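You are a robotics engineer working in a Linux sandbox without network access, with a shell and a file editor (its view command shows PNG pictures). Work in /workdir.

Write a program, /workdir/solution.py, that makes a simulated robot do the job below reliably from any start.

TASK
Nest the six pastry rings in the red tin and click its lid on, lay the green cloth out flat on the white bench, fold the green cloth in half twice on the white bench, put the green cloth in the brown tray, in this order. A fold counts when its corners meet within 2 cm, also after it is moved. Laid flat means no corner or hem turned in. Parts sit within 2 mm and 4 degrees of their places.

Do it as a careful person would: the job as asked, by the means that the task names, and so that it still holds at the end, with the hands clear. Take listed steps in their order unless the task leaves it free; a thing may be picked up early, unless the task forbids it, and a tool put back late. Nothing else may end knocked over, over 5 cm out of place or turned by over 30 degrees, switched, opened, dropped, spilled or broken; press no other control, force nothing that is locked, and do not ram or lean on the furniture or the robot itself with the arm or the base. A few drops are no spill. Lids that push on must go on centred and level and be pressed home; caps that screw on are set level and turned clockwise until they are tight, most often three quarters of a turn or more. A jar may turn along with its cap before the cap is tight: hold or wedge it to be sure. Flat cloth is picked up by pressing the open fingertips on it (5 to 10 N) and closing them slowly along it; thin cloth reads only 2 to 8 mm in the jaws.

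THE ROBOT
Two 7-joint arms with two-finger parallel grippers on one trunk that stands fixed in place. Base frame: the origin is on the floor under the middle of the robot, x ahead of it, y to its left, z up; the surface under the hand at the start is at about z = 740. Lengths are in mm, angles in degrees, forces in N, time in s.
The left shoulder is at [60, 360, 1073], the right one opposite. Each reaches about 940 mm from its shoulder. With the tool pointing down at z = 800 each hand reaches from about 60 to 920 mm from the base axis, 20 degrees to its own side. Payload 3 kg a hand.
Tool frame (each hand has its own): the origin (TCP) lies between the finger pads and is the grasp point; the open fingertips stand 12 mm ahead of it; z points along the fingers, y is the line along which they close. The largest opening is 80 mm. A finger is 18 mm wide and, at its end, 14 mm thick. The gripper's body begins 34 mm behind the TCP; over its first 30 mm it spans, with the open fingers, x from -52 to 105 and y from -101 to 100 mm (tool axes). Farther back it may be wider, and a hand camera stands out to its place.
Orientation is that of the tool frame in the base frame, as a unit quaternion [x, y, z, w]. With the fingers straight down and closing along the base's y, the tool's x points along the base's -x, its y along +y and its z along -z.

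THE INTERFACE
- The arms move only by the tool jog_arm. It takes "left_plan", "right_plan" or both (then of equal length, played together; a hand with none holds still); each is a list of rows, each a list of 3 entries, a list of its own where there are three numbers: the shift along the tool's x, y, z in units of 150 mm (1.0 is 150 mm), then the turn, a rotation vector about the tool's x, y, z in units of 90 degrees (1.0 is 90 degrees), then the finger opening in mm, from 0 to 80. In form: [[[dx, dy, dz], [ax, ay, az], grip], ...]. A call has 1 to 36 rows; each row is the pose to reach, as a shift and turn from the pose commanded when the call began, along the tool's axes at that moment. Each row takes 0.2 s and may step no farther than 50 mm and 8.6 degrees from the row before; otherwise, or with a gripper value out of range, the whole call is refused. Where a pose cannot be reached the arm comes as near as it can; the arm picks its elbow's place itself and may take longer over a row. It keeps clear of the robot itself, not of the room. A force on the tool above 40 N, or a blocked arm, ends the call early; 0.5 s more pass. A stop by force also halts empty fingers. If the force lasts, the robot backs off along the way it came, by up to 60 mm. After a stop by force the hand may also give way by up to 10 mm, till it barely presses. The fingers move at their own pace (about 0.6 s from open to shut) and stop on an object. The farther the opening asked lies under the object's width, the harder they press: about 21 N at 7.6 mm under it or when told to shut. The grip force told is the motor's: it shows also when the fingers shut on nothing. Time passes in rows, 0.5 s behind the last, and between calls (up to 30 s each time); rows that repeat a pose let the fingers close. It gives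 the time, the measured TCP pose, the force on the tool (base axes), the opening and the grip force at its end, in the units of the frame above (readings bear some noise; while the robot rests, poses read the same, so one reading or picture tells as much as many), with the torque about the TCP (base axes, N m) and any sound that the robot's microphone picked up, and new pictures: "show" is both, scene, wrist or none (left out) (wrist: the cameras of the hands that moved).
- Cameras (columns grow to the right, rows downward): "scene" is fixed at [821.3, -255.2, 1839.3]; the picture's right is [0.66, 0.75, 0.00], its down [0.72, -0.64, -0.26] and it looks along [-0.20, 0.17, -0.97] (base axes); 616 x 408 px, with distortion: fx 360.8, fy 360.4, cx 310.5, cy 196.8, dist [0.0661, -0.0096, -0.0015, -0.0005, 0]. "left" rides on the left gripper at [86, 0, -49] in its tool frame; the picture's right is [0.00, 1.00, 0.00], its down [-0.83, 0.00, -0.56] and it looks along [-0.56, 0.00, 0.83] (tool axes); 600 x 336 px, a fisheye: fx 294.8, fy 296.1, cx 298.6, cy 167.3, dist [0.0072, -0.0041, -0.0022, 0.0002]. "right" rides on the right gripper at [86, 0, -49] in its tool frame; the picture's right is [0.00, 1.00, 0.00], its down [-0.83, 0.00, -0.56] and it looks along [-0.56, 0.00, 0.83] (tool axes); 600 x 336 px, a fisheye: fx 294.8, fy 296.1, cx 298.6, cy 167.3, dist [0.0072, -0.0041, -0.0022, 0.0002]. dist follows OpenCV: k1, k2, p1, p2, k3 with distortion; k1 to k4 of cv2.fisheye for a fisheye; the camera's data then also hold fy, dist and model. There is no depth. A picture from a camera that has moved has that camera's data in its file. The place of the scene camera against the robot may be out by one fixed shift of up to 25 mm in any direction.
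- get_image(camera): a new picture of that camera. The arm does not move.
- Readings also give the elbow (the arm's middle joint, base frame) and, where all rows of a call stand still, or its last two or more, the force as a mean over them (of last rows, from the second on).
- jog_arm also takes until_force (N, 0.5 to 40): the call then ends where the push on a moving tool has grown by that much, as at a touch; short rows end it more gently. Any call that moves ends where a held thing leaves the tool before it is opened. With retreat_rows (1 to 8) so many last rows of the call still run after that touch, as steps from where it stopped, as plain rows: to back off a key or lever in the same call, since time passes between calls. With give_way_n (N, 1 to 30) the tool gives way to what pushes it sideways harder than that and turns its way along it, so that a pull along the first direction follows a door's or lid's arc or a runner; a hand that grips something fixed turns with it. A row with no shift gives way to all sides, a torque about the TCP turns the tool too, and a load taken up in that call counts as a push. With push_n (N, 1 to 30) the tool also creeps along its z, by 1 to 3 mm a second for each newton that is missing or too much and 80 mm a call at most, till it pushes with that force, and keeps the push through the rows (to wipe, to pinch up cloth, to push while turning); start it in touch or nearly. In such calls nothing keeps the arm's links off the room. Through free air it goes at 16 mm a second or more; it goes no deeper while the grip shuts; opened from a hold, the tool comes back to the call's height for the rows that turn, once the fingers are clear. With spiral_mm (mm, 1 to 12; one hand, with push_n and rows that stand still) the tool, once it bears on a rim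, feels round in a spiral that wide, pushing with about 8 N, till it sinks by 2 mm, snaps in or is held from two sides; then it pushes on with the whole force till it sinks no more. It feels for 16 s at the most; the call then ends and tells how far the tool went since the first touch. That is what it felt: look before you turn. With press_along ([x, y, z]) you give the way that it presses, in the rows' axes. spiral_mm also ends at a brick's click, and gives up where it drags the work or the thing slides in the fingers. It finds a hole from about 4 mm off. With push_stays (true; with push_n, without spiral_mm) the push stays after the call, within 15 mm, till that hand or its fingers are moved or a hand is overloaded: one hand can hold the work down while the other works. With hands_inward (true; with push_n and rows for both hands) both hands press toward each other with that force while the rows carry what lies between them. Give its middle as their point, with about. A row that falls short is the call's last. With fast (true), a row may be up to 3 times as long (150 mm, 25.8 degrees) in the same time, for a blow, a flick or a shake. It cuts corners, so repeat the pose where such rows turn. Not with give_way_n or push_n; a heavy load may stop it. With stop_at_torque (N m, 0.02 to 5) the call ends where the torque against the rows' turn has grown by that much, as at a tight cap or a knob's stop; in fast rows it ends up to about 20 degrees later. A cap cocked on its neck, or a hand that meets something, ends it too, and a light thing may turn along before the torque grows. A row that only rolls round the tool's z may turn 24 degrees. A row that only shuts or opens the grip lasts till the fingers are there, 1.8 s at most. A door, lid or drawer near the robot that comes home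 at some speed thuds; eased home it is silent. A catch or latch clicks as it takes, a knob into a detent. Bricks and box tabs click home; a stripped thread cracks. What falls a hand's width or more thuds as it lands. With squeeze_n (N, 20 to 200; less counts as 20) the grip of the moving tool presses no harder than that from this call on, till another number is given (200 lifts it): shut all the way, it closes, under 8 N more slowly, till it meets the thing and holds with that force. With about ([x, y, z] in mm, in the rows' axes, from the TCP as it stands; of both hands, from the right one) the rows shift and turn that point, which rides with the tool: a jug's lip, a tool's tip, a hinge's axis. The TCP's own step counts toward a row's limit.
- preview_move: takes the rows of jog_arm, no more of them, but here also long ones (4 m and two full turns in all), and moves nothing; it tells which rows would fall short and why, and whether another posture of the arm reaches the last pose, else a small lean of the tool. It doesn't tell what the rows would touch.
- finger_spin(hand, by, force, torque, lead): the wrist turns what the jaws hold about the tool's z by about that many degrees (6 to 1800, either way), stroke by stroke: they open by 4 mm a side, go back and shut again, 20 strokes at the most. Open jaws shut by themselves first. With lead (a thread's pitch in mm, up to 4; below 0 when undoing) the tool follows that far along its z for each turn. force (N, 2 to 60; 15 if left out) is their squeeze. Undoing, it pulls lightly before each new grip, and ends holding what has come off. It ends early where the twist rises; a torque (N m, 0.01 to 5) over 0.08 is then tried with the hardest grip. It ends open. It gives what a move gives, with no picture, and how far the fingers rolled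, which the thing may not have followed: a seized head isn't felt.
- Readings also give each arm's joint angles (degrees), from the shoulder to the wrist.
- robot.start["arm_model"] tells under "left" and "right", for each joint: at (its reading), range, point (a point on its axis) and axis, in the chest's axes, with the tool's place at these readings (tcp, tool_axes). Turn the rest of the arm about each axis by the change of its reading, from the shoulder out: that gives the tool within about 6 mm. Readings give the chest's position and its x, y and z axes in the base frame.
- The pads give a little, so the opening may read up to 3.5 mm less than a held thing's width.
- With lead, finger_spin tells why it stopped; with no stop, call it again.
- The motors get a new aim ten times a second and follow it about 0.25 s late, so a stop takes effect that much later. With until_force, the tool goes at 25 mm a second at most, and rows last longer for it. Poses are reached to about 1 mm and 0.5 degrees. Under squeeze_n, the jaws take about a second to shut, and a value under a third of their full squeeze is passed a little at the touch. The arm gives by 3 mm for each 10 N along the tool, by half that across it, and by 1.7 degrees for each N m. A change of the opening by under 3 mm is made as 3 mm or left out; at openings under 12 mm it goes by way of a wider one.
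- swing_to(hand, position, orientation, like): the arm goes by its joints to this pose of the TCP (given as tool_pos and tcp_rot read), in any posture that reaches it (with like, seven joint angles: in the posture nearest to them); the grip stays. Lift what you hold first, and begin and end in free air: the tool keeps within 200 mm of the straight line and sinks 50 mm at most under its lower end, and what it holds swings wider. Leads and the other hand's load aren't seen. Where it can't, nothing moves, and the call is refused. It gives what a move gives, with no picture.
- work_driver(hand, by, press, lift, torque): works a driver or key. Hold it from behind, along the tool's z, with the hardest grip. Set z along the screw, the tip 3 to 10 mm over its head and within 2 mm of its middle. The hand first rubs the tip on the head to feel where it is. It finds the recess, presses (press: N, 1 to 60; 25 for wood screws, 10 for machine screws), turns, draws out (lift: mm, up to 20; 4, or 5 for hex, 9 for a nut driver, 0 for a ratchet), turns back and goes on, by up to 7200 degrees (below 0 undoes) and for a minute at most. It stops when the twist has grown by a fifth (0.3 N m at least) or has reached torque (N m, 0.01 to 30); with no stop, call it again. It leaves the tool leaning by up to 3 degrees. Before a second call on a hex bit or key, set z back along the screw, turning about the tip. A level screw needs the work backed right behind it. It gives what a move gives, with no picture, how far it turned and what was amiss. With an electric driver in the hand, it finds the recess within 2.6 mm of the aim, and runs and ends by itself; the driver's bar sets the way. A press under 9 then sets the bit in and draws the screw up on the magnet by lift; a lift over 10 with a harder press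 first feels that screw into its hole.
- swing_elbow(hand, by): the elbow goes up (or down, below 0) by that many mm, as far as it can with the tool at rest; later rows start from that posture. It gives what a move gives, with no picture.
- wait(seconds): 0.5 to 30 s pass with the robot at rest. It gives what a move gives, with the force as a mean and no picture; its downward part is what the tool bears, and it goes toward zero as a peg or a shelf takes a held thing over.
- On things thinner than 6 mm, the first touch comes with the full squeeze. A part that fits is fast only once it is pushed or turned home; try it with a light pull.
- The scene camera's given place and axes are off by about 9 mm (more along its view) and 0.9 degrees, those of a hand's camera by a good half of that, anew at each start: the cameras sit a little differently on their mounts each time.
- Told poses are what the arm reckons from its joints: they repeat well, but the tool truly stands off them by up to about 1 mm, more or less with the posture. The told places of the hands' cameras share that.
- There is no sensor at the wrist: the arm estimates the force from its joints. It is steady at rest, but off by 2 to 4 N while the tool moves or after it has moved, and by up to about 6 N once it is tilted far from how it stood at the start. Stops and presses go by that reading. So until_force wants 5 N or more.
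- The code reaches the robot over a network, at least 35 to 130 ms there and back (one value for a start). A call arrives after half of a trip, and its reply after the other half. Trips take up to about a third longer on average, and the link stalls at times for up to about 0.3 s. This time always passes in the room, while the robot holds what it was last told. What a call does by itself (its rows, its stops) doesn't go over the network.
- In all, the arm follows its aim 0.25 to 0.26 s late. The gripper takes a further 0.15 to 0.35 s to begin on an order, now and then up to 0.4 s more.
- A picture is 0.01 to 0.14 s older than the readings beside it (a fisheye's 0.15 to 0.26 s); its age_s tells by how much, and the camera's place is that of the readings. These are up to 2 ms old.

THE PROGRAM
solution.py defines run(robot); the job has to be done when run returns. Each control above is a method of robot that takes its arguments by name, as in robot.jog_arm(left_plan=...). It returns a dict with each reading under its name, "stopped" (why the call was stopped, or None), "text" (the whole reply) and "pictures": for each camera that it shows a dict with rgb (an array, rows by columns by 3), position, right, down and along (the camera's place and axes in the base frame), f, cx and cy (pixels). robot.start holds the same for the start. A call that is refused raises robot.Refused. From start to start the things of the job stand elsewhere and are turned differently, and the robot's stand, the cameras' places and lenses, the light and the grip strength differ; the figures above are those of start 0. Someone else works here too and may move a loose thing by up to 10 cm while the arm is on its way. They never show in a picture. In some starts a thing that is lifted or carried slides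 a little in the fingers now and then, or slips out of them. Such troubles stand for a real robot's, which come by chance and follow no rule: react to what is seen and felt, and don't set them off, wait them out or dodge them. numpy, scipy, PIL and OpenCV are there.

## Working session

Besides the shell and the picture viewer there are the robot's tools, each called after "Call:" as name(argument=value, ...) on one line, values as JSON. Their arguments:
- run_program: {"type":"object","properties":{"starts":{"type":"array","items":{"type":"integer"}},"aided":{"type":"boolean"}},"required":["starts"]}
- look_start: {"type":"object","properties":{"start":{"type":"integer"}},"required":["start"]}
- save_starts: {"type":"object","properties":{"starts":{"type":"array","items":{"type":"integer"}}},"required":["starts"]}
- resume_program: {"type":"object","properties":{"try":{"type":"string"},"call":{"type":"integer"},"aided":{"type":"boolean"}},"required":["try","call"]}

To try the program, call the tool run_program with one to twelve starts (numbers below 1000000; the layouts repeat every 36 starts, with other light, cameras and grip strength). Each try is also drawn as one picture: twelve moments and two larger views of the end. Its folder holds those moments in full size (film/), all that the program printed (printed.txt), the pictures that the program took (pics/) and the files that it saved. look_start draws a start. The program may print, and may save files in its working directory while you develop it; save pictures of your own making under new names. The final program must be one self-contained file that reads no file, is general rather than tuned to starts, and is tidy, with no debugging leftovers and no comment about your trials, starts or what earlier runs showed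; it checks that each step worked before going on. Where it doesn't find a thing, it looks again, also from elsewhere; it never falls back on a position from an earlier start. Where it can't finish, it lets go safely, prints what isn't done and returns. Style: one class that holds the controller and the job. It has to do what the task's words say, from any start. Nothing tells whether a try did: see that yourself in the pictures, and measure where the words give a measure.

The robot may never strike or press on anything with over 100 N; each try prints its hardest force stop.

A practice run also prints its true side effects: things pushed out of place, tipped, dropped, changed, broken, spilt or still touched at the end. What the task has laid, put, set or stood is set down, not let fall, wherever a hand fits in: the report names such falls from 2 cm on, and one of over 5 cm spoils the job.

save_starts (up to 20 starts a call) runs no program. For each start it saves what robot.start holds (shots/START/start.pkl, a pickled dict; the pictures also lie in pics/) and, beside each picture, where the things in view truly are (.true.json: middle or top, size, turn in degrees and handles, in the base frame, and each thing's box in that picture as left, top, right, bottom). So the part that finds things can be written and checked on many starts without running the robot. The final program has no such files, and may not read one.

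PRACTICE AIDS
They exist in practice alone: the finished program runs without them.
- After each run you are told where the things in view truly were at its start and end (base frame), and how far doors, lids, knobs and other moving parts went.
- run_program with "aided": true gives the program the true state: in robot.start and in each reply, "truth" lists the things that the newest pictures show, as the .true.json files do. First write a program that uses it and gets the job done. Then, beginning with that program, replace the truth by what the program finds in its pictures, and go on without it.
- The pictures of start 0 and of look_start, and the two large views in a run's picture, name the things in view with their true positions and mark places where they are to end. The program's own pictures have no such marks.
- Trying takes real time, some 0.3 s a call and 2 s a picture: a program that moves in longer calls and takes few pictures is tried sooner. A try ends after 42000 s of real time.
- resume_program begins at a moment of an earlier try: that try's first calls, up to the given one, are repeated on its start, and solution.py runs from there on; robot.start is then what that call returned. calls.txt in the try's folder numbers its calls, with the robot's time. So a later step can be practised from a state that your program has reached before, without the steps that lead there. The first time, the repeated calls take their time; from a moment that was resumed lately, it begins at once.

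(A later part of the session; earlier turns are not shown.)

```bash
cd /workdir; cat src/30_control.py src/50_room.py src/80_job.py src/90_run.py
```

```text
class Job:
    """The robot's controller and the job."""

    def __init__(self, robot):
        self.robot = robot
        self.state = robot.start
        chest = np.array(self.state["chest position"])
        self.shoulder = {h: chest + self.state["arm_model"][h]["point"][0] for h in HANDS}
        self.grip = {hand: 80.0 for hand in HANDS}
        self.mount = {hand: np.zeros(7) for hand in HANDS}
        self.tint = {}
        self.places = {}
        self.nested = []
        self.pile = np.zeros((0, 2))
        self.load = {hand: None for hand in HANDS}
        self.hold = np.zeros(3)
        self.off_centre = {hand: 0.0 for hand in HANDS}
        self.tin_bias = 0.0
        self.snapped = False
        self.near_edge = self.left_edge = None
        self.work = self.cloth = self.tray = self.tray_home = self.tin_home = None

    # ------------------------------------------------------------ arms

    def pose(self, hand):
        """The hand's pose, with its yaw unwound as far as the wrist is."""
        position = np.array(self.state[hand + "_tool_pos"], float)
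        axes = Rotation.from_quat(self.state[hand + "_tcp_rot"]).as_matrix()
        yaw, tilt, roll = Rotation.from_matrix(axes @ DOWN).as_euler("ZYX", degrees=True)
        wound = self.bearing(hand, position) + SIDE[hand] * self.state[hand + "_joint angles"][6]
        return np.r_[position, wound + wrap(yaw - wound), tilt, roll]

    def gap(self, hand):
        return self.state[hand + "_finger_gap"]

    def bearing(self, hand, xy):
        return heading(xy[:2] - self.shoulder[hand][:2])

    def slack(self, hand, pose):
        """How far a pose lies within the arm's reach and the wrist's range; below 0, outside."""
        axis = tool_axes(pose)[:, 2]
        wrist = pose[:3] - 207 * axis - self.shoulder[hand]
        depth = wrist @ axis
        span = np.hypot(np.linalg.norm(wrist - depth * axis) - 88, depth)
        twist = SIDE[hand] * (pose[3] - self.bearing(hand, pose))
        return min(712 - span, span - 245, 2 * (twist + 192), 2 * (110 - twist))

    def path_slack(self, hand, poses):
        return min(self.slack(hand, a + (b - a) * t) for a, b in zip(poses, poses[1:])
                   for t in np.linspace(0, 1, 9)[1:])

    def move(self, paths, speed=220.0, dwell=0, **options):
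        """Takes hands through lists of poses together; tells whether they got there."""
        poses = {hand: [self.pose(hand)] for hand in paths}
        for goals in zip(*paths.values()):
            steps = [goal - poses[hand][-1] for hand, goal in zip(paths, goals)]
            count = int(np.ceil(max(max(np.linalg.norm(step[:3]) / min(0.2 * speed, 48),
                                        (np.linalg.norm(step[3:5]) + abs(step[5])) / 8, 1e-3)
                                    for step in steps)))
            for hand, step in zip(paths, steps):
                start = poses[hand][-1]
                poses[hand] += [start + step * (i + 1) / count for i in range(count)]
        poses = {hand: rows[1:] + rows[-1:] * dwell for hand, rows in poses.items()}
        for first in range(0, max(len(next(iter(poses.values()))) - 1, 1), 35):
            chunk = {hand: rows[first:first + 36] for hand, rows in poses.items()}
            self.jog({hand: self.rows(hand, rows) for hand, rows in chunk.items()}, **options)
            if self.state["stopped"] or any(np.linalg.norm(self.pose(hand)[:3] - rows[-1][:3]) > 16
                                            for hand, rows in chunk.items()):
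                return False
        return True

    def rows(self, hand, poses):
        here = self.pose(hand)
        axes = tool_axes(here)
        return [[((pose[:3] - here[:3]) @ axes / 150).tolist(),
                 (Rotation.from_matrix(axes.T @ tool_axes(pose)).as_rotvec(degrees=True) / 90).tolist(),
                 self.grip[hand]] for pose in poses]

    def jog(self, plans, **options):
        try:
            self.state = self.robot.jog_arm(**{h + "_plan": rows for h, rows in plans.items()}, **options)
        except self.robot.Refused as refusal:
            raise Failed(f"a move was refused: {refusal}") from refusal
        self.snapped |= any(line.startswith("heard") and ("snap" in line or "click" in line)
                            for line in self.state["text"].splitlines())

    def go(self, hand, *poses, **options):
        return self.move({hand: poses}, **options)

    def settle(self, hand, pose):
        """Goes to a pose close by, as exactly as the arm can."""
        for _ in range(3):
            self.go(hand, pose, speed=120, dwell=1)
            if np.linalg.norm(self.pose(hand)[:2] - pose[:2]) < 0.4:
                break

    def fingers(self, hands, *openings, **options):
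        """Takes the fingers through these openings while the hands stand still."""
        openings = [float(np.clip(opening, 0, 80)) for opening in openings]
        self.jog({hand: [[[0, 0, 0], [0, 0, 0], opening] for opening in openings] for hand in hands},
                 **options)
        self.grip.update({hand: openings[-1] for hand in hands})

    def route(self, hand, start, goal, z):
        """Poses that lead from start to goal at the height z or above, within reach."""
        ends = [raised(start, max(start[2], z)), raised(goal, max(goal[2], z))]
        routes = [ends]
        bearings = [self.bearing(hand, end) for end in ends]
        for radius in (560, 460, 660):
            easy = [np.r_[self.shoulder[hand][:2] + radius * direction(bearing), end[2:]]
                    for bearing, end in zip(bearings, ends)]
            routes.append([ends[0], *easy, ends[1]])
        return max(routes, key=lambda poses: min(self.path_slack(hand, poses), 0)) + [goal]

    def travel(self, hand, goal, z=SAFE_Z, **options):
        poses = self.route(hand, self.pose(hand), goal, z)
        moving = [b for a, b in zip([self.pose(hand)] + poses, poses) if np.abs(b - a).max() > 1]
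        return self.go(hand, *(moving or [goal]), **options)

    def park(self, hand):
        """Takes a hand out of the other's way."""
        rest = pose_at([400, SIDE[hand] * 470], 1060)
        if np.linalg.norm(self.pose(hand) - rest) > 10:
            self.travel(hand, rest)
            self.straighten(hand)

    def straighten(self, hand):
        """Brings the elbow back on top if it has wandered off."""
        joints = self.state[hand + "_joint angles"]
        if abs(joints[2]) > 45 or abs(joints[4]) > 60:
            pose = self.pose(hand)
            bearing = self.bearing(hand, pose)
            like = [-SIDE[hand] * bearing, 0, 0, 135, 0, 45, SIDE[hand] * (pose[3] - bearing)]
            try:
                self.state = self.robot.swing_to(
                    hand=hand, position=pose[:3].tolist(),
                    orientation=self.state[hand + "_tcp_rot"], like=[float(q) for q in like])
            except self.robot.Refused:
                pass

    # ------------------------------------------------------------ cameras

    def shoot(self, hand):
        picture = self.robot.get_image(camera=hand)["pictures"][hand]
        if hand not in self.tint:
            self.tint[hand] = bench_tint(picture["rgb"])
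        return make_shot(picture, hand, self.pose(hand), self.gap(hand), self.tint[hand], self.mount[hand])

    def look_from(self, hand, pose, z=SAFE_Z):
        self.travel(hand, pose, z, dwell=3)
        return self.shoot(hand)

    def view_pose(self, hand, xy, height, yaw=0.0):
        """A pose within reach from which the camera, about this high, has xy in mid view."""
        for tilt in (30, 20, 10, 0, -10):
            pose = pose_at(xy, BENCH_Z, yaw, tilt)
            axes = tool_axes(pose)
            ray = axes @ unit([-0.5, 0.0, 0.866])
            pose[:3] += ray * height / ray[2] - axes @ CAMERA
            if self.slack(hand, pose) > 15:
                return pose
        middle = self.shoulder[hand][:2] + 520 * direction(self.bearing(hand, pose))
        if np.linalg.norm(middle - xy) < 30:
            return pose_at(middle, 1000, 0, 20)
        return self.view_pose(hand, xy + 30 * unit(middle - xy), height, yaw)

    # ------------------------------------------------------------ making room

    def slide_tin(self, xy):
        """Takes the closed tin by its knob and shifts it, barely off the bench, without turning it."""
        for _ in range(6):
            hand, foot = self.tin_hand(), self.seat("lid")
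            if np.linalg.norm(foot[:2] - xy) < 12:
                return
            self.park(OTHER[hand])
            grasps = [pose_at(foot, foot[2] + hold_height("lid"), self.bearing(hand, foot) + SIDE[hand] * twist, tilt)
                      for tilt in TILTS for twist in sorted(range(-180, 91, 15), key=abs)]
            grasp = max(grasps, key=lambda pose: min(8, self.slack(hand, self.close_view(hand, pose)), self.path_slack(
                hand, [shifted(pose, 50 * UP), pose, np.r_[xy, pose[2:]], np.r_[xy, pose[2] + 50, pose[3:]]])))
            self.grip[hand] = KNOB + 16
            fits = detect_round(self.look_from(hand, self.close_view(hand, grasp)), "lid", foot[2])
            if not fits:
                self.places["lid"] = self.places["tin"]
                self.find_again("lid")
            self.places["tin"] = np.r_[(fits[0].foot if fits else self.places["lid"])[:2], BENCH_Z]
            if fits and np.linalg.norm(fits[0].foot - foot) < 12:
                grasp[:2] = fits[0].foot[:2]
                self.shift_tin(hand, grasp, xy)
        raise Failed("the tin could not be shifted")

    def shift_tin(self, hand, grasp, xy):
        self.go(hand, shifted(grasp, 45 * UP), shifted(grasp, 20 * UP), speed=150)
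        try:
            self.grasp(hand, "lid", grasp, self.seat("lid"))
        except Failed:
            return self.release(hand)
        start = shifted(self.pose(hand), 2 * UP)
        goal = np.r_[xy, start[2:]]
        ease = np.r_[unit(goal - start)[:2], 0.0] * min(6, np.linalg.norm(goal - start) / 8)
        if self.go(hand, start, shifted(start, ease), shifted(start, 3 * ease), shifted(goal, -3 * ease),
                   shifted(goal, -ease), goal, speed=100):
            self.go(hand, shifted(goal, -5 * UP), until_force=6)
        self.places["tin"] = np.r_[self.pose(hand)[:2], BENCH_Z]
        return self.release(hand)

    def find_tray(self):
        """Looks for the tray, first where it was last seen."""
        spots = [(x, y) for y in (-420, -200) for x in (560, 420, 700)]
        self.grip[RIGHT] = 80.0
        for xy in ([] if self.tray is None else [self.tray.middle]) + spots:
            for _ in range(2):
                tray = detect_tray(self.look_from(RIGHT, self.view_pose(RIGHT, np.array(xy, float), 440)))
                if tray is None:
                    break
                if np.linalg.norm(tray.middle - xy) < 70:
                    self.tray = tray
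                    return
                xy = tray.middle
        raise Failed("the tray is not found")

    def slide_tray(self, xy, axis):
        """Takes the tray by a long rim and slides it to a place, with its long sides at this heading.

        It turns at the right end of the bench, clear of the cloth.
        """
        self.park(LEFT)
        for _ in range(5):
            self.find_tray()
            start, goal = np.r_[self.tray.middle, self.tray.axis], np.r_[xy, axis]
            if np.linalg.norm(goal[:2] - start[:2]) < 10 and abs(goal[2] - start[2]) < 4:
                return
            right, left = sorted((start, goal), key=lambda place: place[1])
            bend = np.r_[left[0], right[1], left[2]] if left[1] - right[1] > 40 else (start + goal) / 2
            places = [start + share * (bend - start) for share in (0, 0.04, 0.15, 0.36, 0.57, 0.78, 0.95)]
            places += [bend + share * (goal - bend) for share in (0.05, 0.22, 0.43, 0.64, 0.85, 0.96, 1)]
            path = [pose_at(place[:2] + (TRAY[1] / 2 - 1) * across(direction(place[2])), TRAY_RIM_Z + 2, place[2])
                    for place in places]
            self.grip[RIGHT] = 24.0
            self.travel(RIGHT, shifted(path[0], 24 * UP), z=830, dwell=2)
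            if self.go(RIGHT, path[0], until_force=6):
                self.fingers([RIGHT], 0, 0)
                if self.gap(RIGHT) > LEAST_GAP and self.go(RIGHT, *path[1:], speed=100):
                    self.tray.middle = xy
                self.fingers([RIGHT], 16, 16)
            self.go(RIGHT, shifted(self.pose(RIGHT), 50 * UP), speed=150)
        raise Failed("the tray could not be slid")

    def make_room(self):
        """Chooses where on the bench to work on the cloth, and takes the tin out of the way."""
        self.park(LEFT)
        self.find_tray()
        self.tray_home, self.tin_home = (self.tray.middle, self.tray.axis), self.places["tin"][:2]
        self.work = np.array([max(self.near_edge + 190, 600), max(self.tray.corners[:, 1].max() + 305, 0)])
        self.cloth = self.work
        aside = np.array([730, self.left_edge - 80])
        if self.places["tin"][1] < aside[1] - 30 or self.places["tin"][0] < aside[0] - 100:
            self.slide_tin(aside)

    # ------------------------------------------------------------ the job

    def let_go(self):
        """Sets down whatever the hands hold."""
        for hand in HANDS:
            self.put_aside(hand)
        if self.work is not None:
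            self.put_down()

    def do(self):
        """Does the job, puts the tray and the tin back, and prints what is not done."""
        steps = (("nesting the rings and closing the tin", self.fill_tin),
                 ("making room for the cloth", self.make_room),
                 ("folding the cloth and putting it in the tray", self.cloth_to_tray),
                 ("putting the tray back", lambda: self.slide_tray(*self.tray_home)),
                 ("putting the tin back", lambda: self.slide_tin(self.tin_home)))
        for name, step in steps:
            try:
                step()
            except Failed as failure:
                print(f"Not done: {name}, because {failure}.")
                with suppress(Failed):
                    self.let_go()
                if self.tray_home is None:
                    print("Not done: folding the cloth and putting it in the tray.")
                    break
        for hand in HANDS:
            with suppress(Failed):
                self.park(hand)


def run(robot):
    Job(robot).do()
```

```bash
cd /workdir; cat src/60_cloth.py
```

```text
    # ------------------------------------------------------------ seeing the cloth

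    def cloth_outline(self, shots, z=BENCH_Z + 2):
        """The cloth's outline in some pictures, and the points at which their view cuts it off."""
        mask, seen = colour_map(shots, "cloth", z)
        mask[:, int(to_cells([0, self.left_edge - 15])[0]):] = 0
        points = border(mask)
        if points is None:
            return None, []
        clear = cv2.erode(seen.astype(np.uint8), disc(9)).astype(np.float32)
        return points, points[sample(clear, to_cells(points)) < 0.5]

    def see_cloth(self, height=450.0, z=BENCH_Z + 2):
        """The whole outline of the cloth as it lies, with the hands off it."""
        spots = [self.cloth] + [self.work + [dx, dy] for dy in (0, -350, 300) for dx in (-100, 150)]
        for xy in spots:
            shots = []
            for _ in range(4):
                hand = RIGHT if xy[1] < 130 else LEFT
                self.park(OTHER[hand])
                self.grip[hand] = 80.0
                shots.append(self.look_from(hand, self.view_pose(hand, xy, height)))
                points, cut = self.cloth_outline(shots, z)
                if points is None:
                    break
                self.cloth = points.mean(axis=0)
                if not len(cut) or len(shots) == 4:
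                    return points
                xy = (self.cloth + nearest(cut, cut.mean(axis=0))) / 2
        raise Failed("the cloth is not found")

    def is_free(self, xy):
        """Whether fingers can press here: on the bench, clear of the tin and of the tray's rim."""
        return (xy[0] > self.near_edge + 10 and abs(depth_in(self.tray.corners, xy)) > 28
                and np.linalg.norm(xy - self.places["tin"][:2]) > 90)

    # ------------------------------------------------------------ handling the cloth

    def lean(self, hand, pose):
        """This pose, leaning no more than the arm's reach calls for."""
        pivot = across(direction(self.bearing(hand, pose)))
        poses = [turned(pose, pivot, -angle) for angle in (0, 8, 16, 24, 32, 40, 50, 60, -10, -20)]
        return max((pose for pose in poses if pose is poses[0] or underside(pose) > BENCH_Z + 14),
                   key=lambda pose: min(self.slack(hand, pose), 18))

    def pinch_pose(self, hand, xy, yaw, best_tilt=0.0):
        """A pose within reach that has both fingertips on the bench, either side of a line along the yaw."""
        middle = self.bearing(hand, xy) - SIDE[hand] * 45
        yaw = middle + wrap(yaw - middle)
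        return max((pose_at(xy, PRESS_Z, yaw, tilt) for tilt in (best_tilt, 0, 8, -8, 16, -15, 24)),
                   key=lambda pose: min(self.slack(hand, pose), self.slack(hand, raised(pose, 840)), 10))

    def corner_pose(self, hand, corner, depth=CORNER_DEPTH):
        return self.pinch_pose(hand, corner.tip + depth * corner.inward, heading(corner.inward))

    def can_pinch(self, hand, corner):
        pose = self.corner_pose(hand, corner)
        return self.is_free(pose[:2]) and self.slack(hand, pose) > 3

    def pair_poses(self, pair):
        poses = {}
        for hand, toe in ((LEFT, pair.left_toe), (RIGHT, pair.right_toe)):
            xy = np.array(pair[:2]) + SIDE[hand] * pair.span / 2 * direction(pair.line)
            pose = pose_at(xy, pair.z, pair.line - 90 - SIDE[hand] * toe, splay(pair.span))
            poses[hand] = turned(pose, direction(pair.line), pair.pitch)
        return poses

    def as_held(self, like):
        """A pair like this one, but placed where the hands are."""
        left, right = self.pose(LEFT)[:3], self.pose(RIGHT)[:3]
        return Pair(*(left + right) / 2, 90 + wrap(heading(left - right) - 90), np.linalg.norm((left - right)[:2]), *like[5:])

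    def rub(self, openings, ways=None, force=7.5):
        """Presses the fingertips on the cloth and takes them slowly along it to these openings.

        Given a level direction for each, the hands follow it by half of what their fingers close,
        so that the rest of the cloth stays where it is.
        """
        def plan(hand):
            now = min(self.gap(hand), 80)
            gaps = [self.grip[hand]] * 3 + [*np.linspace(now, openings[hand], count)] + [openings[hand]] * 2
            way = np.r_[ways[hand] if ways else (0, 0), 0] @ tool_axes(self.pose(hand)) / 300
            return [[(way * (max(now, 4) - max(before, 4))).tolist(), [0, 0, 0], float(gap)]
                    for before, gap in zip([now] * 4 + gaps[3:], gaps)]

        count = 2 + int(max(abs(self.gap(hand) - openings[hand]) for hand in openings) / (4 if ways else 9))
        for push in ({"push_n": force}, {}, {}):        # fingers that jam on the bench go on without the push
            self.jog({hand: plan(hand) for hand in openings}, **push)
            if not self.state["stopped"]:
                break
            self.grip.update({hand: min(self.gap(hand), 80) for hand in openings})
        self.grip.update(openings)

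    def touch_down(self, poses):
        """From above these poses, sets the open fingertips on the cloth."""
        def descend(height, **options):
            return self.move({hand: [raised(pose, PRESS_Z + height)] for hand, pose in poses.items()}, **options)

        if not descend(34, speed=150, dwell=2):
            raise Failed("the hands did not get to the cloth")
        if descend(12, until_force=8):
            descend(-4, speed=10, until_force=5)

    def pinch(self, poses, ways=None):
        self.touch_down(poses)
        bare = [hand for hand in poses if self.pose(hand)[2] < PRESS_Z + 0.9]
        if bare and len(poses) == 1:        # both fingers stand beside the cloth, and would jam on the bench
            self.go(bare[0], raised(self.pose(bare[0]), PRESS_Z + 1.5), dwell=1)
            self.fingers(bare, *np.linspace(self.grip[bare[0]], 0, 7), 0, 0)
        else:
            self.rub({hand: 0.0 for hand in poses}, ways, 10.0 if ways else 7.5)
        if not all(LEAST_GAP < self.gap(hand) < 25 for hand in poses):
            self.move({hand: [shifted(self.pose(hand), 6 * UP)] for hand in poses}, speed=40)
            self.fingers(poses, 20, 40, 40)
            self.lift_hands(poses)
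            raise Failed("a pinch missed the cloth")

    def pinch_corner(self, hand, corner, clear=840.0):
        """Pinches a corner, if need be farther in and wider."""
        for depth, opening in ((CORNER_DEPTH, CORNER_OPENING), (42, 60.0), (56, 76.0)):
            pose = self.corner_pose(hand, corner, depth)
            self.grip[hand] = opening
            self.travel(hand, raised(pose, clear), z=clear)
            with suppress(Failed):
                return self.pinch({hand: pose})
        raise Failed("a pinch missed the cloth")

    def hover(self, poses, points, opening):
        """Takes both hands above these poses, checks that the cloth still has this outline, and gives their pictures."""
        apart = 70 * unit((poses[LEFT] - poses[RIGHT])[:2])
        for hand in sorted(HANDS, key=lambda hand: SIDE[hand] * self.pose(hand)[1]):
            self.grip[hand] = opening
            self.travel(hand, self.lean(hand, raised(shifted(poses[hand], SIDE[hand] * apart), 880)))
        self.move({hand: [raised(pose, 840)] for hand, pose in poses.items()}, dwell=2)
        shots = {hand: self.shoot(hand) for hand in HANDS}
        if any(has_moved(shot, points) for shot in shots.values()):
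            raise Failed("the cloth has been moved")
        return shots

    def lift_hands(self, hands, by=70.0):
        self.move({hand: [self.lean(hand, shifted(self.pose(hand), by * UP))] for hand in hands}, speed=120)

    def holding(self):
        """The hands that hold cloth."""
        return [hand for hand in HANDS if self.grip[hand] < 5 and self.gap(hand) > LEAST_GAP]

    def check_hold(self, hands, arrived=True):
        if set(hands) - set(self.holding()):
            raise Failed("the cloth slipped")
        if not arrived:
            raise Failed("the hands were held up")

    def move_pair(self, *pairs, **options):
        """Takes both hands through some pairs of poses; tells whether they got there."""
        stations = [self.as_held(pairs[0])]
        for pair in pairs:
            count = 1 + int(abs(pair.line - stations[-1].line) / 12)
            stations += [Pair(*row) for row in np.linspace(stations[-1], pair, count + 1)[1:]]
        poses = [self.pair_poses(station) for station in stations[1:]]
        return self.move({hand: [self.lean(hand, pose[hand]) for pose in poses] for hand in HANDS}, **options)

    def carry_cloth(self, *pairs, stops=False, **options):
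        self.check_hold(HANDS, self.move_pair(*pairs, **options) or stops)

    def stretch(self, pair):
        """Goes to a pair's place and takes the hands apart, to its span or until the cloth is taut; gives the span."""
        self.carry_cloth(pair._replace(span=min(self.as_held(pair).span, pair.span - 20) - 15), dwell=2)
        self.carry_cloth(pair, speed=14, until_force=5, stops=True)
        return self.as_held(pair).span - (15 if self.state["stopped"] else 0)

    def lay(self, end, way, hang):
        """Lays down what hangs this far from both hands, which go forward (1) or back (-1) to the end."""
        def before(distance, height):
            return ahead(end, -way * distance, BENCH_Z + height)

        self.carry_cloth(before(hang + RUN_UP, hang + 45), speed=180, dwell=4, stops=True)
        self.carry_cloth(before(hang + RUN_UP - 30, hang + RUN_UP / 4 - 13), before(hang - 55, hang - 42),
                         before(30, 45), before(0, TIP + 10), speed=120, dwell=1)
        self.cloth = np.array(before(hang / 2, 0)[:2])

    def iron(self, poses, way):
        """Unrolls a flap: at each pose one finger pins the cloth while the other, a little raised, strokes this way."""
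        poses = {hand: turned(pose, across(way), -1.5) for hand, pose in poses.items()}
        self.grip.update(dict.fromkeys(poses, 0.0))
        self.move({hand: [raised(pose, PRESS_Z + 48)] for hand, pose in poses.items()}, speed=150, dwell=2)
        self.touch_down(poses)
        self.rub(dict.fromkeys(poses, 80.0), dict.fromkeys(poses, -way), 10.0)
        self.lift_hands(poses, 40)

    def smooth_corners(self, under=0.0, stroke=14.0):
        """Lets go of two corners, with so much cloth under them, and strokes them outward."""
        poses = {hand: shifted(self.pinch_pose(hand, self.pose(hand)[:2], self.pose(hand)[3]), (1 + under) * UP)
                 for hand in HANDS}
        self.move({hand: [shifted(pose, 6 * UP), pose] for hand, pose in poses.items()}, speed=20)
        self.fingers(HANDS, 16, 32, 48, 48)
        self.move({hand: [shifted(pose, -stroke * direction(pose[3]))] for hand, pose in poses.items()}, speed=30)
        self.lift_hands(HANDS)

    def put_down(self):
        """Lowers whatever cloth the hands hold onto the work place, and frees them."""
        hands = self.holding()
        empty = [hand for hand in HANDS if hand not in hands]
        if empty:
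            self.fingers(empty, 40)
        if len(hands) == 1:
            self.park(empty[0])
        if hands:
            poses = {hand: self.pose(hand) for hand in hands}
            shift = self.work - np.mean([pose[:2] for pose in poses.values()], axis=0)
            top = max(900, *(pose[2] for pose in poses.values()))
            self.move({hand: [self.lean(hand, pose_at(pose[:2] + by, z, pose[3]))
                              for by, z in ((0, top), (shift, top), (shift, 790))] for hand, pose in poses.items()})
            self.fingers(hands, 40, 40)
            self.cloth = self.work
        low = [hand for hand in HANDS if self.pose(hand)[2] < SAFE_Z]
        if low:
            self.lift_hands(low, 90)

    # ------------------------------------------------------------ spreading the cloth

    def trail(self, hand, length):
        """Hangs the cloth from a hand and lays its lower end out on the bench; gives where that should be."""
        side, middle = SIDE[hand], np.array([min(self.work[0], 580), np.clip(self.work[1] + 40, -35, 35)])

        def at(offset, height):
            return self.lean(hand, pose_at(middle + [0, side * offset], BENCH_Z + height, -side * 80))

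        here = self.pose(hand)
        self.check_hold([hand], self.go(hand, self.lean(hand, raised(here, max(here[2], 860))),
                                        at(-150, length + 20), dwell=4))
        self.check_hold([hand], self.go(hand, at(20, length - 130), at(0.93 * length - 150, 0.31 * length)))
        return middle - [0, side * 70]

    def take_tail(self, hand):
        """The other hand trails the cloth; this one pinches its free end, which is a corner."""
        length, away = DIAGONAL, np.array([0.0, SIDE[hand]])
        for _ in range(3):
            self.park(hand)
            expected = self.trail(OTHER[hand], length)
            self.grip[hand] = 80.0
            points = self.cloth_outline([self.look_from(hand, self.view_pose(hand, expected, 330))])[0]
            short = 300 if points is None else expected @ away - (points @ away).max()
            if short < 150:
                break
            length -= 0.7 * short
        else:
            raise Failed("the end of the cloth is not found")
        tip = points[np.argmax(points @ away)]
        ends = [corner for corner in find_corners(points) if (tip - corner.tip) @ away < 25
                and corner.inward @ away < -0.3] or [SimpleNamespace(tip=tip, inward=-away, flaw=0)]
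        self.pinch_corner(hand, min(ends, key=lambda corner: corner.flaw - corner.tip @ away / 2))

    def take_anywhere(self, points, attempt):
        """Pinches the cloth at what looks most like a corner, on later attempts elsewhere."""
        middle = points.mean(axis=0)
        spots = sorted(find_corners(points), key=lambda corner: 4 * corner.flaw - np.linalg.norm(corner.tip - middle))[:3]
        spots += [SimpleNamespace(tip=xy - [CORNER_DEPTH, 0], inward=direction(0))
                  for xy in (middle, *(points[::40] + middle) / 2) if depth_in(points, xy) > 20]
        options = [(hand, spot) for spot in spots for hand in [RIGHT if spot.tip[1] < 40 else LEFT]
                   if self.can_pinch(hand, spot)]
        if not options:
            raise Failed("the cloth is out of reach")
        hand, spot = options[attempt % len(options)]
        self.park(OTHER[hand])
        self.pinch_corner(hand, spot, clear=860)

    def hand_over(self, hand):
        """Both hands hold the cloth; the other one lets go, close by this one."""
        other, here = OTHER[hand], self.pose(hand)
        beside = pose_at(here[:2] - [0, SIDE[hand] * 300], here[2] + 90, self.pose(other)[3])
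        self.go(other, self.lean(other, beside))
        self.fingers([other], 20, 40, 40)
        self.lift_hands([other])

    def lay_by_diagonal(self, at_corner):
        """From the hold of one hand, finds two opposite corners and lays the cloth down folded between them."""
        end = Pair(self.work[0] - 150, self.work[1] + 40, 0.0, 90.0, DIAGONAL - 37)
        for turn in range(int(at_corner), 5):
            hand = OTHER[self.holding()[0]]
            self.take_tail(hand)
            if turn:
                span = self.stretch(end._replace(x=self.work[0] + 40, z=BENCH_Z + 380))
                if span > LENGTH - 10 * turn:
                    self.lay(end._replace(span=span), -1, 305)
                    return self.smooth_corners()
            self.hand_over(hand)
            self.check_hold([hand])
        raise Failed("the cloth is tangled")

    def landing(self, edge, over):
        """How the cloth is laid by an edge: where the hands end, which way they go, and how much hangs from them."""
        toe, way = 90 + 45 * edge.way, -edge.way if over else edge.way
        if edge.short:
            return Pair(self.work[0] - 15, 272.0, 0.0, 0.0, BREADTH - 56, toe, toe), way, LENGTH - 42
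        middle = Pair(*self.work, 0.0, 90.0, LENGTH - 58, toe, toe)
        return ahead(middle, way * (BREADTH / 2 - (55 if over else INSET)), 0.0), way, BREADTH - 42

    def can_take(self, edge):
        """Whether both hands can pinch an edge, and then lay the cloth by it."""
        end, way, hang = self.landing(edge, False)
        first = self.pair_poses(ahead(end, -way * (hang + RUN_UP - 30), BENCH_Z + hang))
        return abs(wrap(edge.line - end.line, 180)) < (35 if edge.short else 58) and all(
            self.can_pinch(hand, edge.corners[hand]) and self.slack(hand, self.lean(hand, first[hand])) > 0
            for hand in HANDS)

    def upper_edge(self, points):
        """Of a cloth folded along its diagonal, the long edge whose hem is seen to run on over the other layer."""
        edges = crossing_edges(points)
        if not edges:
            return None
        spot = edges[0].notch + 30 * np.mean([edge.onward for edge in edges], axis=0)
        hand = RIGHT if spot[1] < 60 else LEFT
        self.park(OTHER[hand])
        shots = [self.look_from(hand, self.view_pose(hand, spot, 170, yaw)) for yaw in (0, -SIDE[hand] * 165)]
        seams = [sum(seam_contrast(shot, edge.notch + 10 * edge.onward, edge.onward) for shot in shots)
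                 for edge in edges]
        edge = edges[np.argmax(seams)]
        return edge if (len(edges) > 1 or seams[0] > 0.06) and self.can_take(edge) else None

    def choose_edge(self, points, held):
        """The edge to take next, or None, and whether to turn the cloth over by it.

        Corners straighten while they hang free, so the edge with the best ones is taken, but not
        over and over; `held` tells where the hands let go each time.  A corner that stays turned
        in lies under the cloth, and can be opened once that is turned over.
        """
        share = area(points) / (LENGTH * BREADTH)
        if share < 0.64:
            return (self.upper_edge(points) if share > 0.38 and len(held) < 2 else None), False
        edges = [edge for edge in open_edges(points) if self.can_take(edge)]
        tucks = [corner.tip for corner in turned_corners(points) if held and np.linalg.norm(corner.tip - held[-1]) > 330]
        if tucks or len(held) == 4:
            return min((edge for edge in edges if not edge.short), default=None, key=lambda edge: edge.flaw + sum(
                100 * (np.linalg.norm(tip - edge.middle) < 330) for tip in tucks)), True
        return min(edges, default=None, key=lambda edge: edge.flaw + 10 * edge.short + sum(
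            weight * (np.linalg.norm(xy - edge.middle) < 130) for weight, xy in zip((14, 30), held[::-1]))), False

    def lay_by_edge(self, edge, points, over):
        """Hangs the cloth from the corners of an edge and lays it out, the same side up or turned over."""
        self.hover({hand: self.corner_pose(hand, edge.corners[hand]) for hand in HANDS}, points, CORNER_OPENING)
        for hand in sorted(HANDS, key=lambda hand: edge.corners[hand].flaw):
            self.pinch_corner(hand, edge.corners[hand])
        self.lift_hands(HANDS, 90)
        end, way, hang = self.landing(edge, over)
        middle = ahead(end, -way * (hang / 2 + 50), BENCH_Z + hang + 80)
        self.carry_cloth(self.as_held(middle)._replace(x=self.work[0], y=self.work[1], z=BENCH_Z + 280, line=edge.line))
        self.lay(end._replace(span=self.stretch(middle)), way, hang)
        if over:
            self.fingers(HANDS, 15, 30, 40, 40)
            self.lift_hands(HANDS)
        else:
            self.smooth_corners()
        return np.array(end[:2])

    def open_corner(self, corner):
        """Irons a corner outward, which opens it if it lies turned in on top."""
        hand = RIGHT if corner.tip[1] < self.cloth[1] else LEFT
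        self.park(OTHER[hand])
        for inside in (2 * corner.size + 30, max(2 * corner.size - 12, 42)):
            xy = corner.tip - inside * corner.way
            pose = max((self.pinch_pose(hand, xy, heading(corner.way) + turn) for turn in (90, -90)), key=lambda pose: (
                min(self.slack(hand, shifted(pose, 40 * corner.way)), 10), -abs(pose[3] - self.pose(hand)[3])))
            if self.slack(hand, shifted(pose, 40 * corner.way)) > 0 and self.is_free(xy + 40 * corner.way):
                self.travel(hand, raised(pose, PRESS_Z + 48), z=PRESS_Z + 48)
                self.iron({hand: pose}, corner.way)

    def spread(self):
        """Works on the cloth until it lies flat, its long sides along the bench; gives its outline."""
        held, ironed, mishaps = [], False, 0
        for _ in range(40):
            try:
                at_corner = len(self.holding()) == 1
                if not at_corner:
                    points = self.see_cloth()
                    if lies_flat(points) and self.can_fold(points):
                        return points
                    if turned_corners(points) and not ironed:
                        ironed = True
                        for corner in turned_corners(points):
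                            self.open_corner(corner)
                        continue
                    edge, over = self.choose_edge(points, held) if len(held) < 8 else (None, False)
                    if edge is not None:
                        held, ironed = held + [self.lay_by_edge(edge, points, over)], False
                        continue
                    self.take_anywhere(points, mishaps)
                held, ironed = [], False
                self.lay_by_diagonal(at_corner)
            except Failed:
                mishaps += 1
                if len(self.holding()) != 1 or mishaps % 3 == 0:
                    self.put_down()
        raise Failed("the cloth does not come to lie flat")
```

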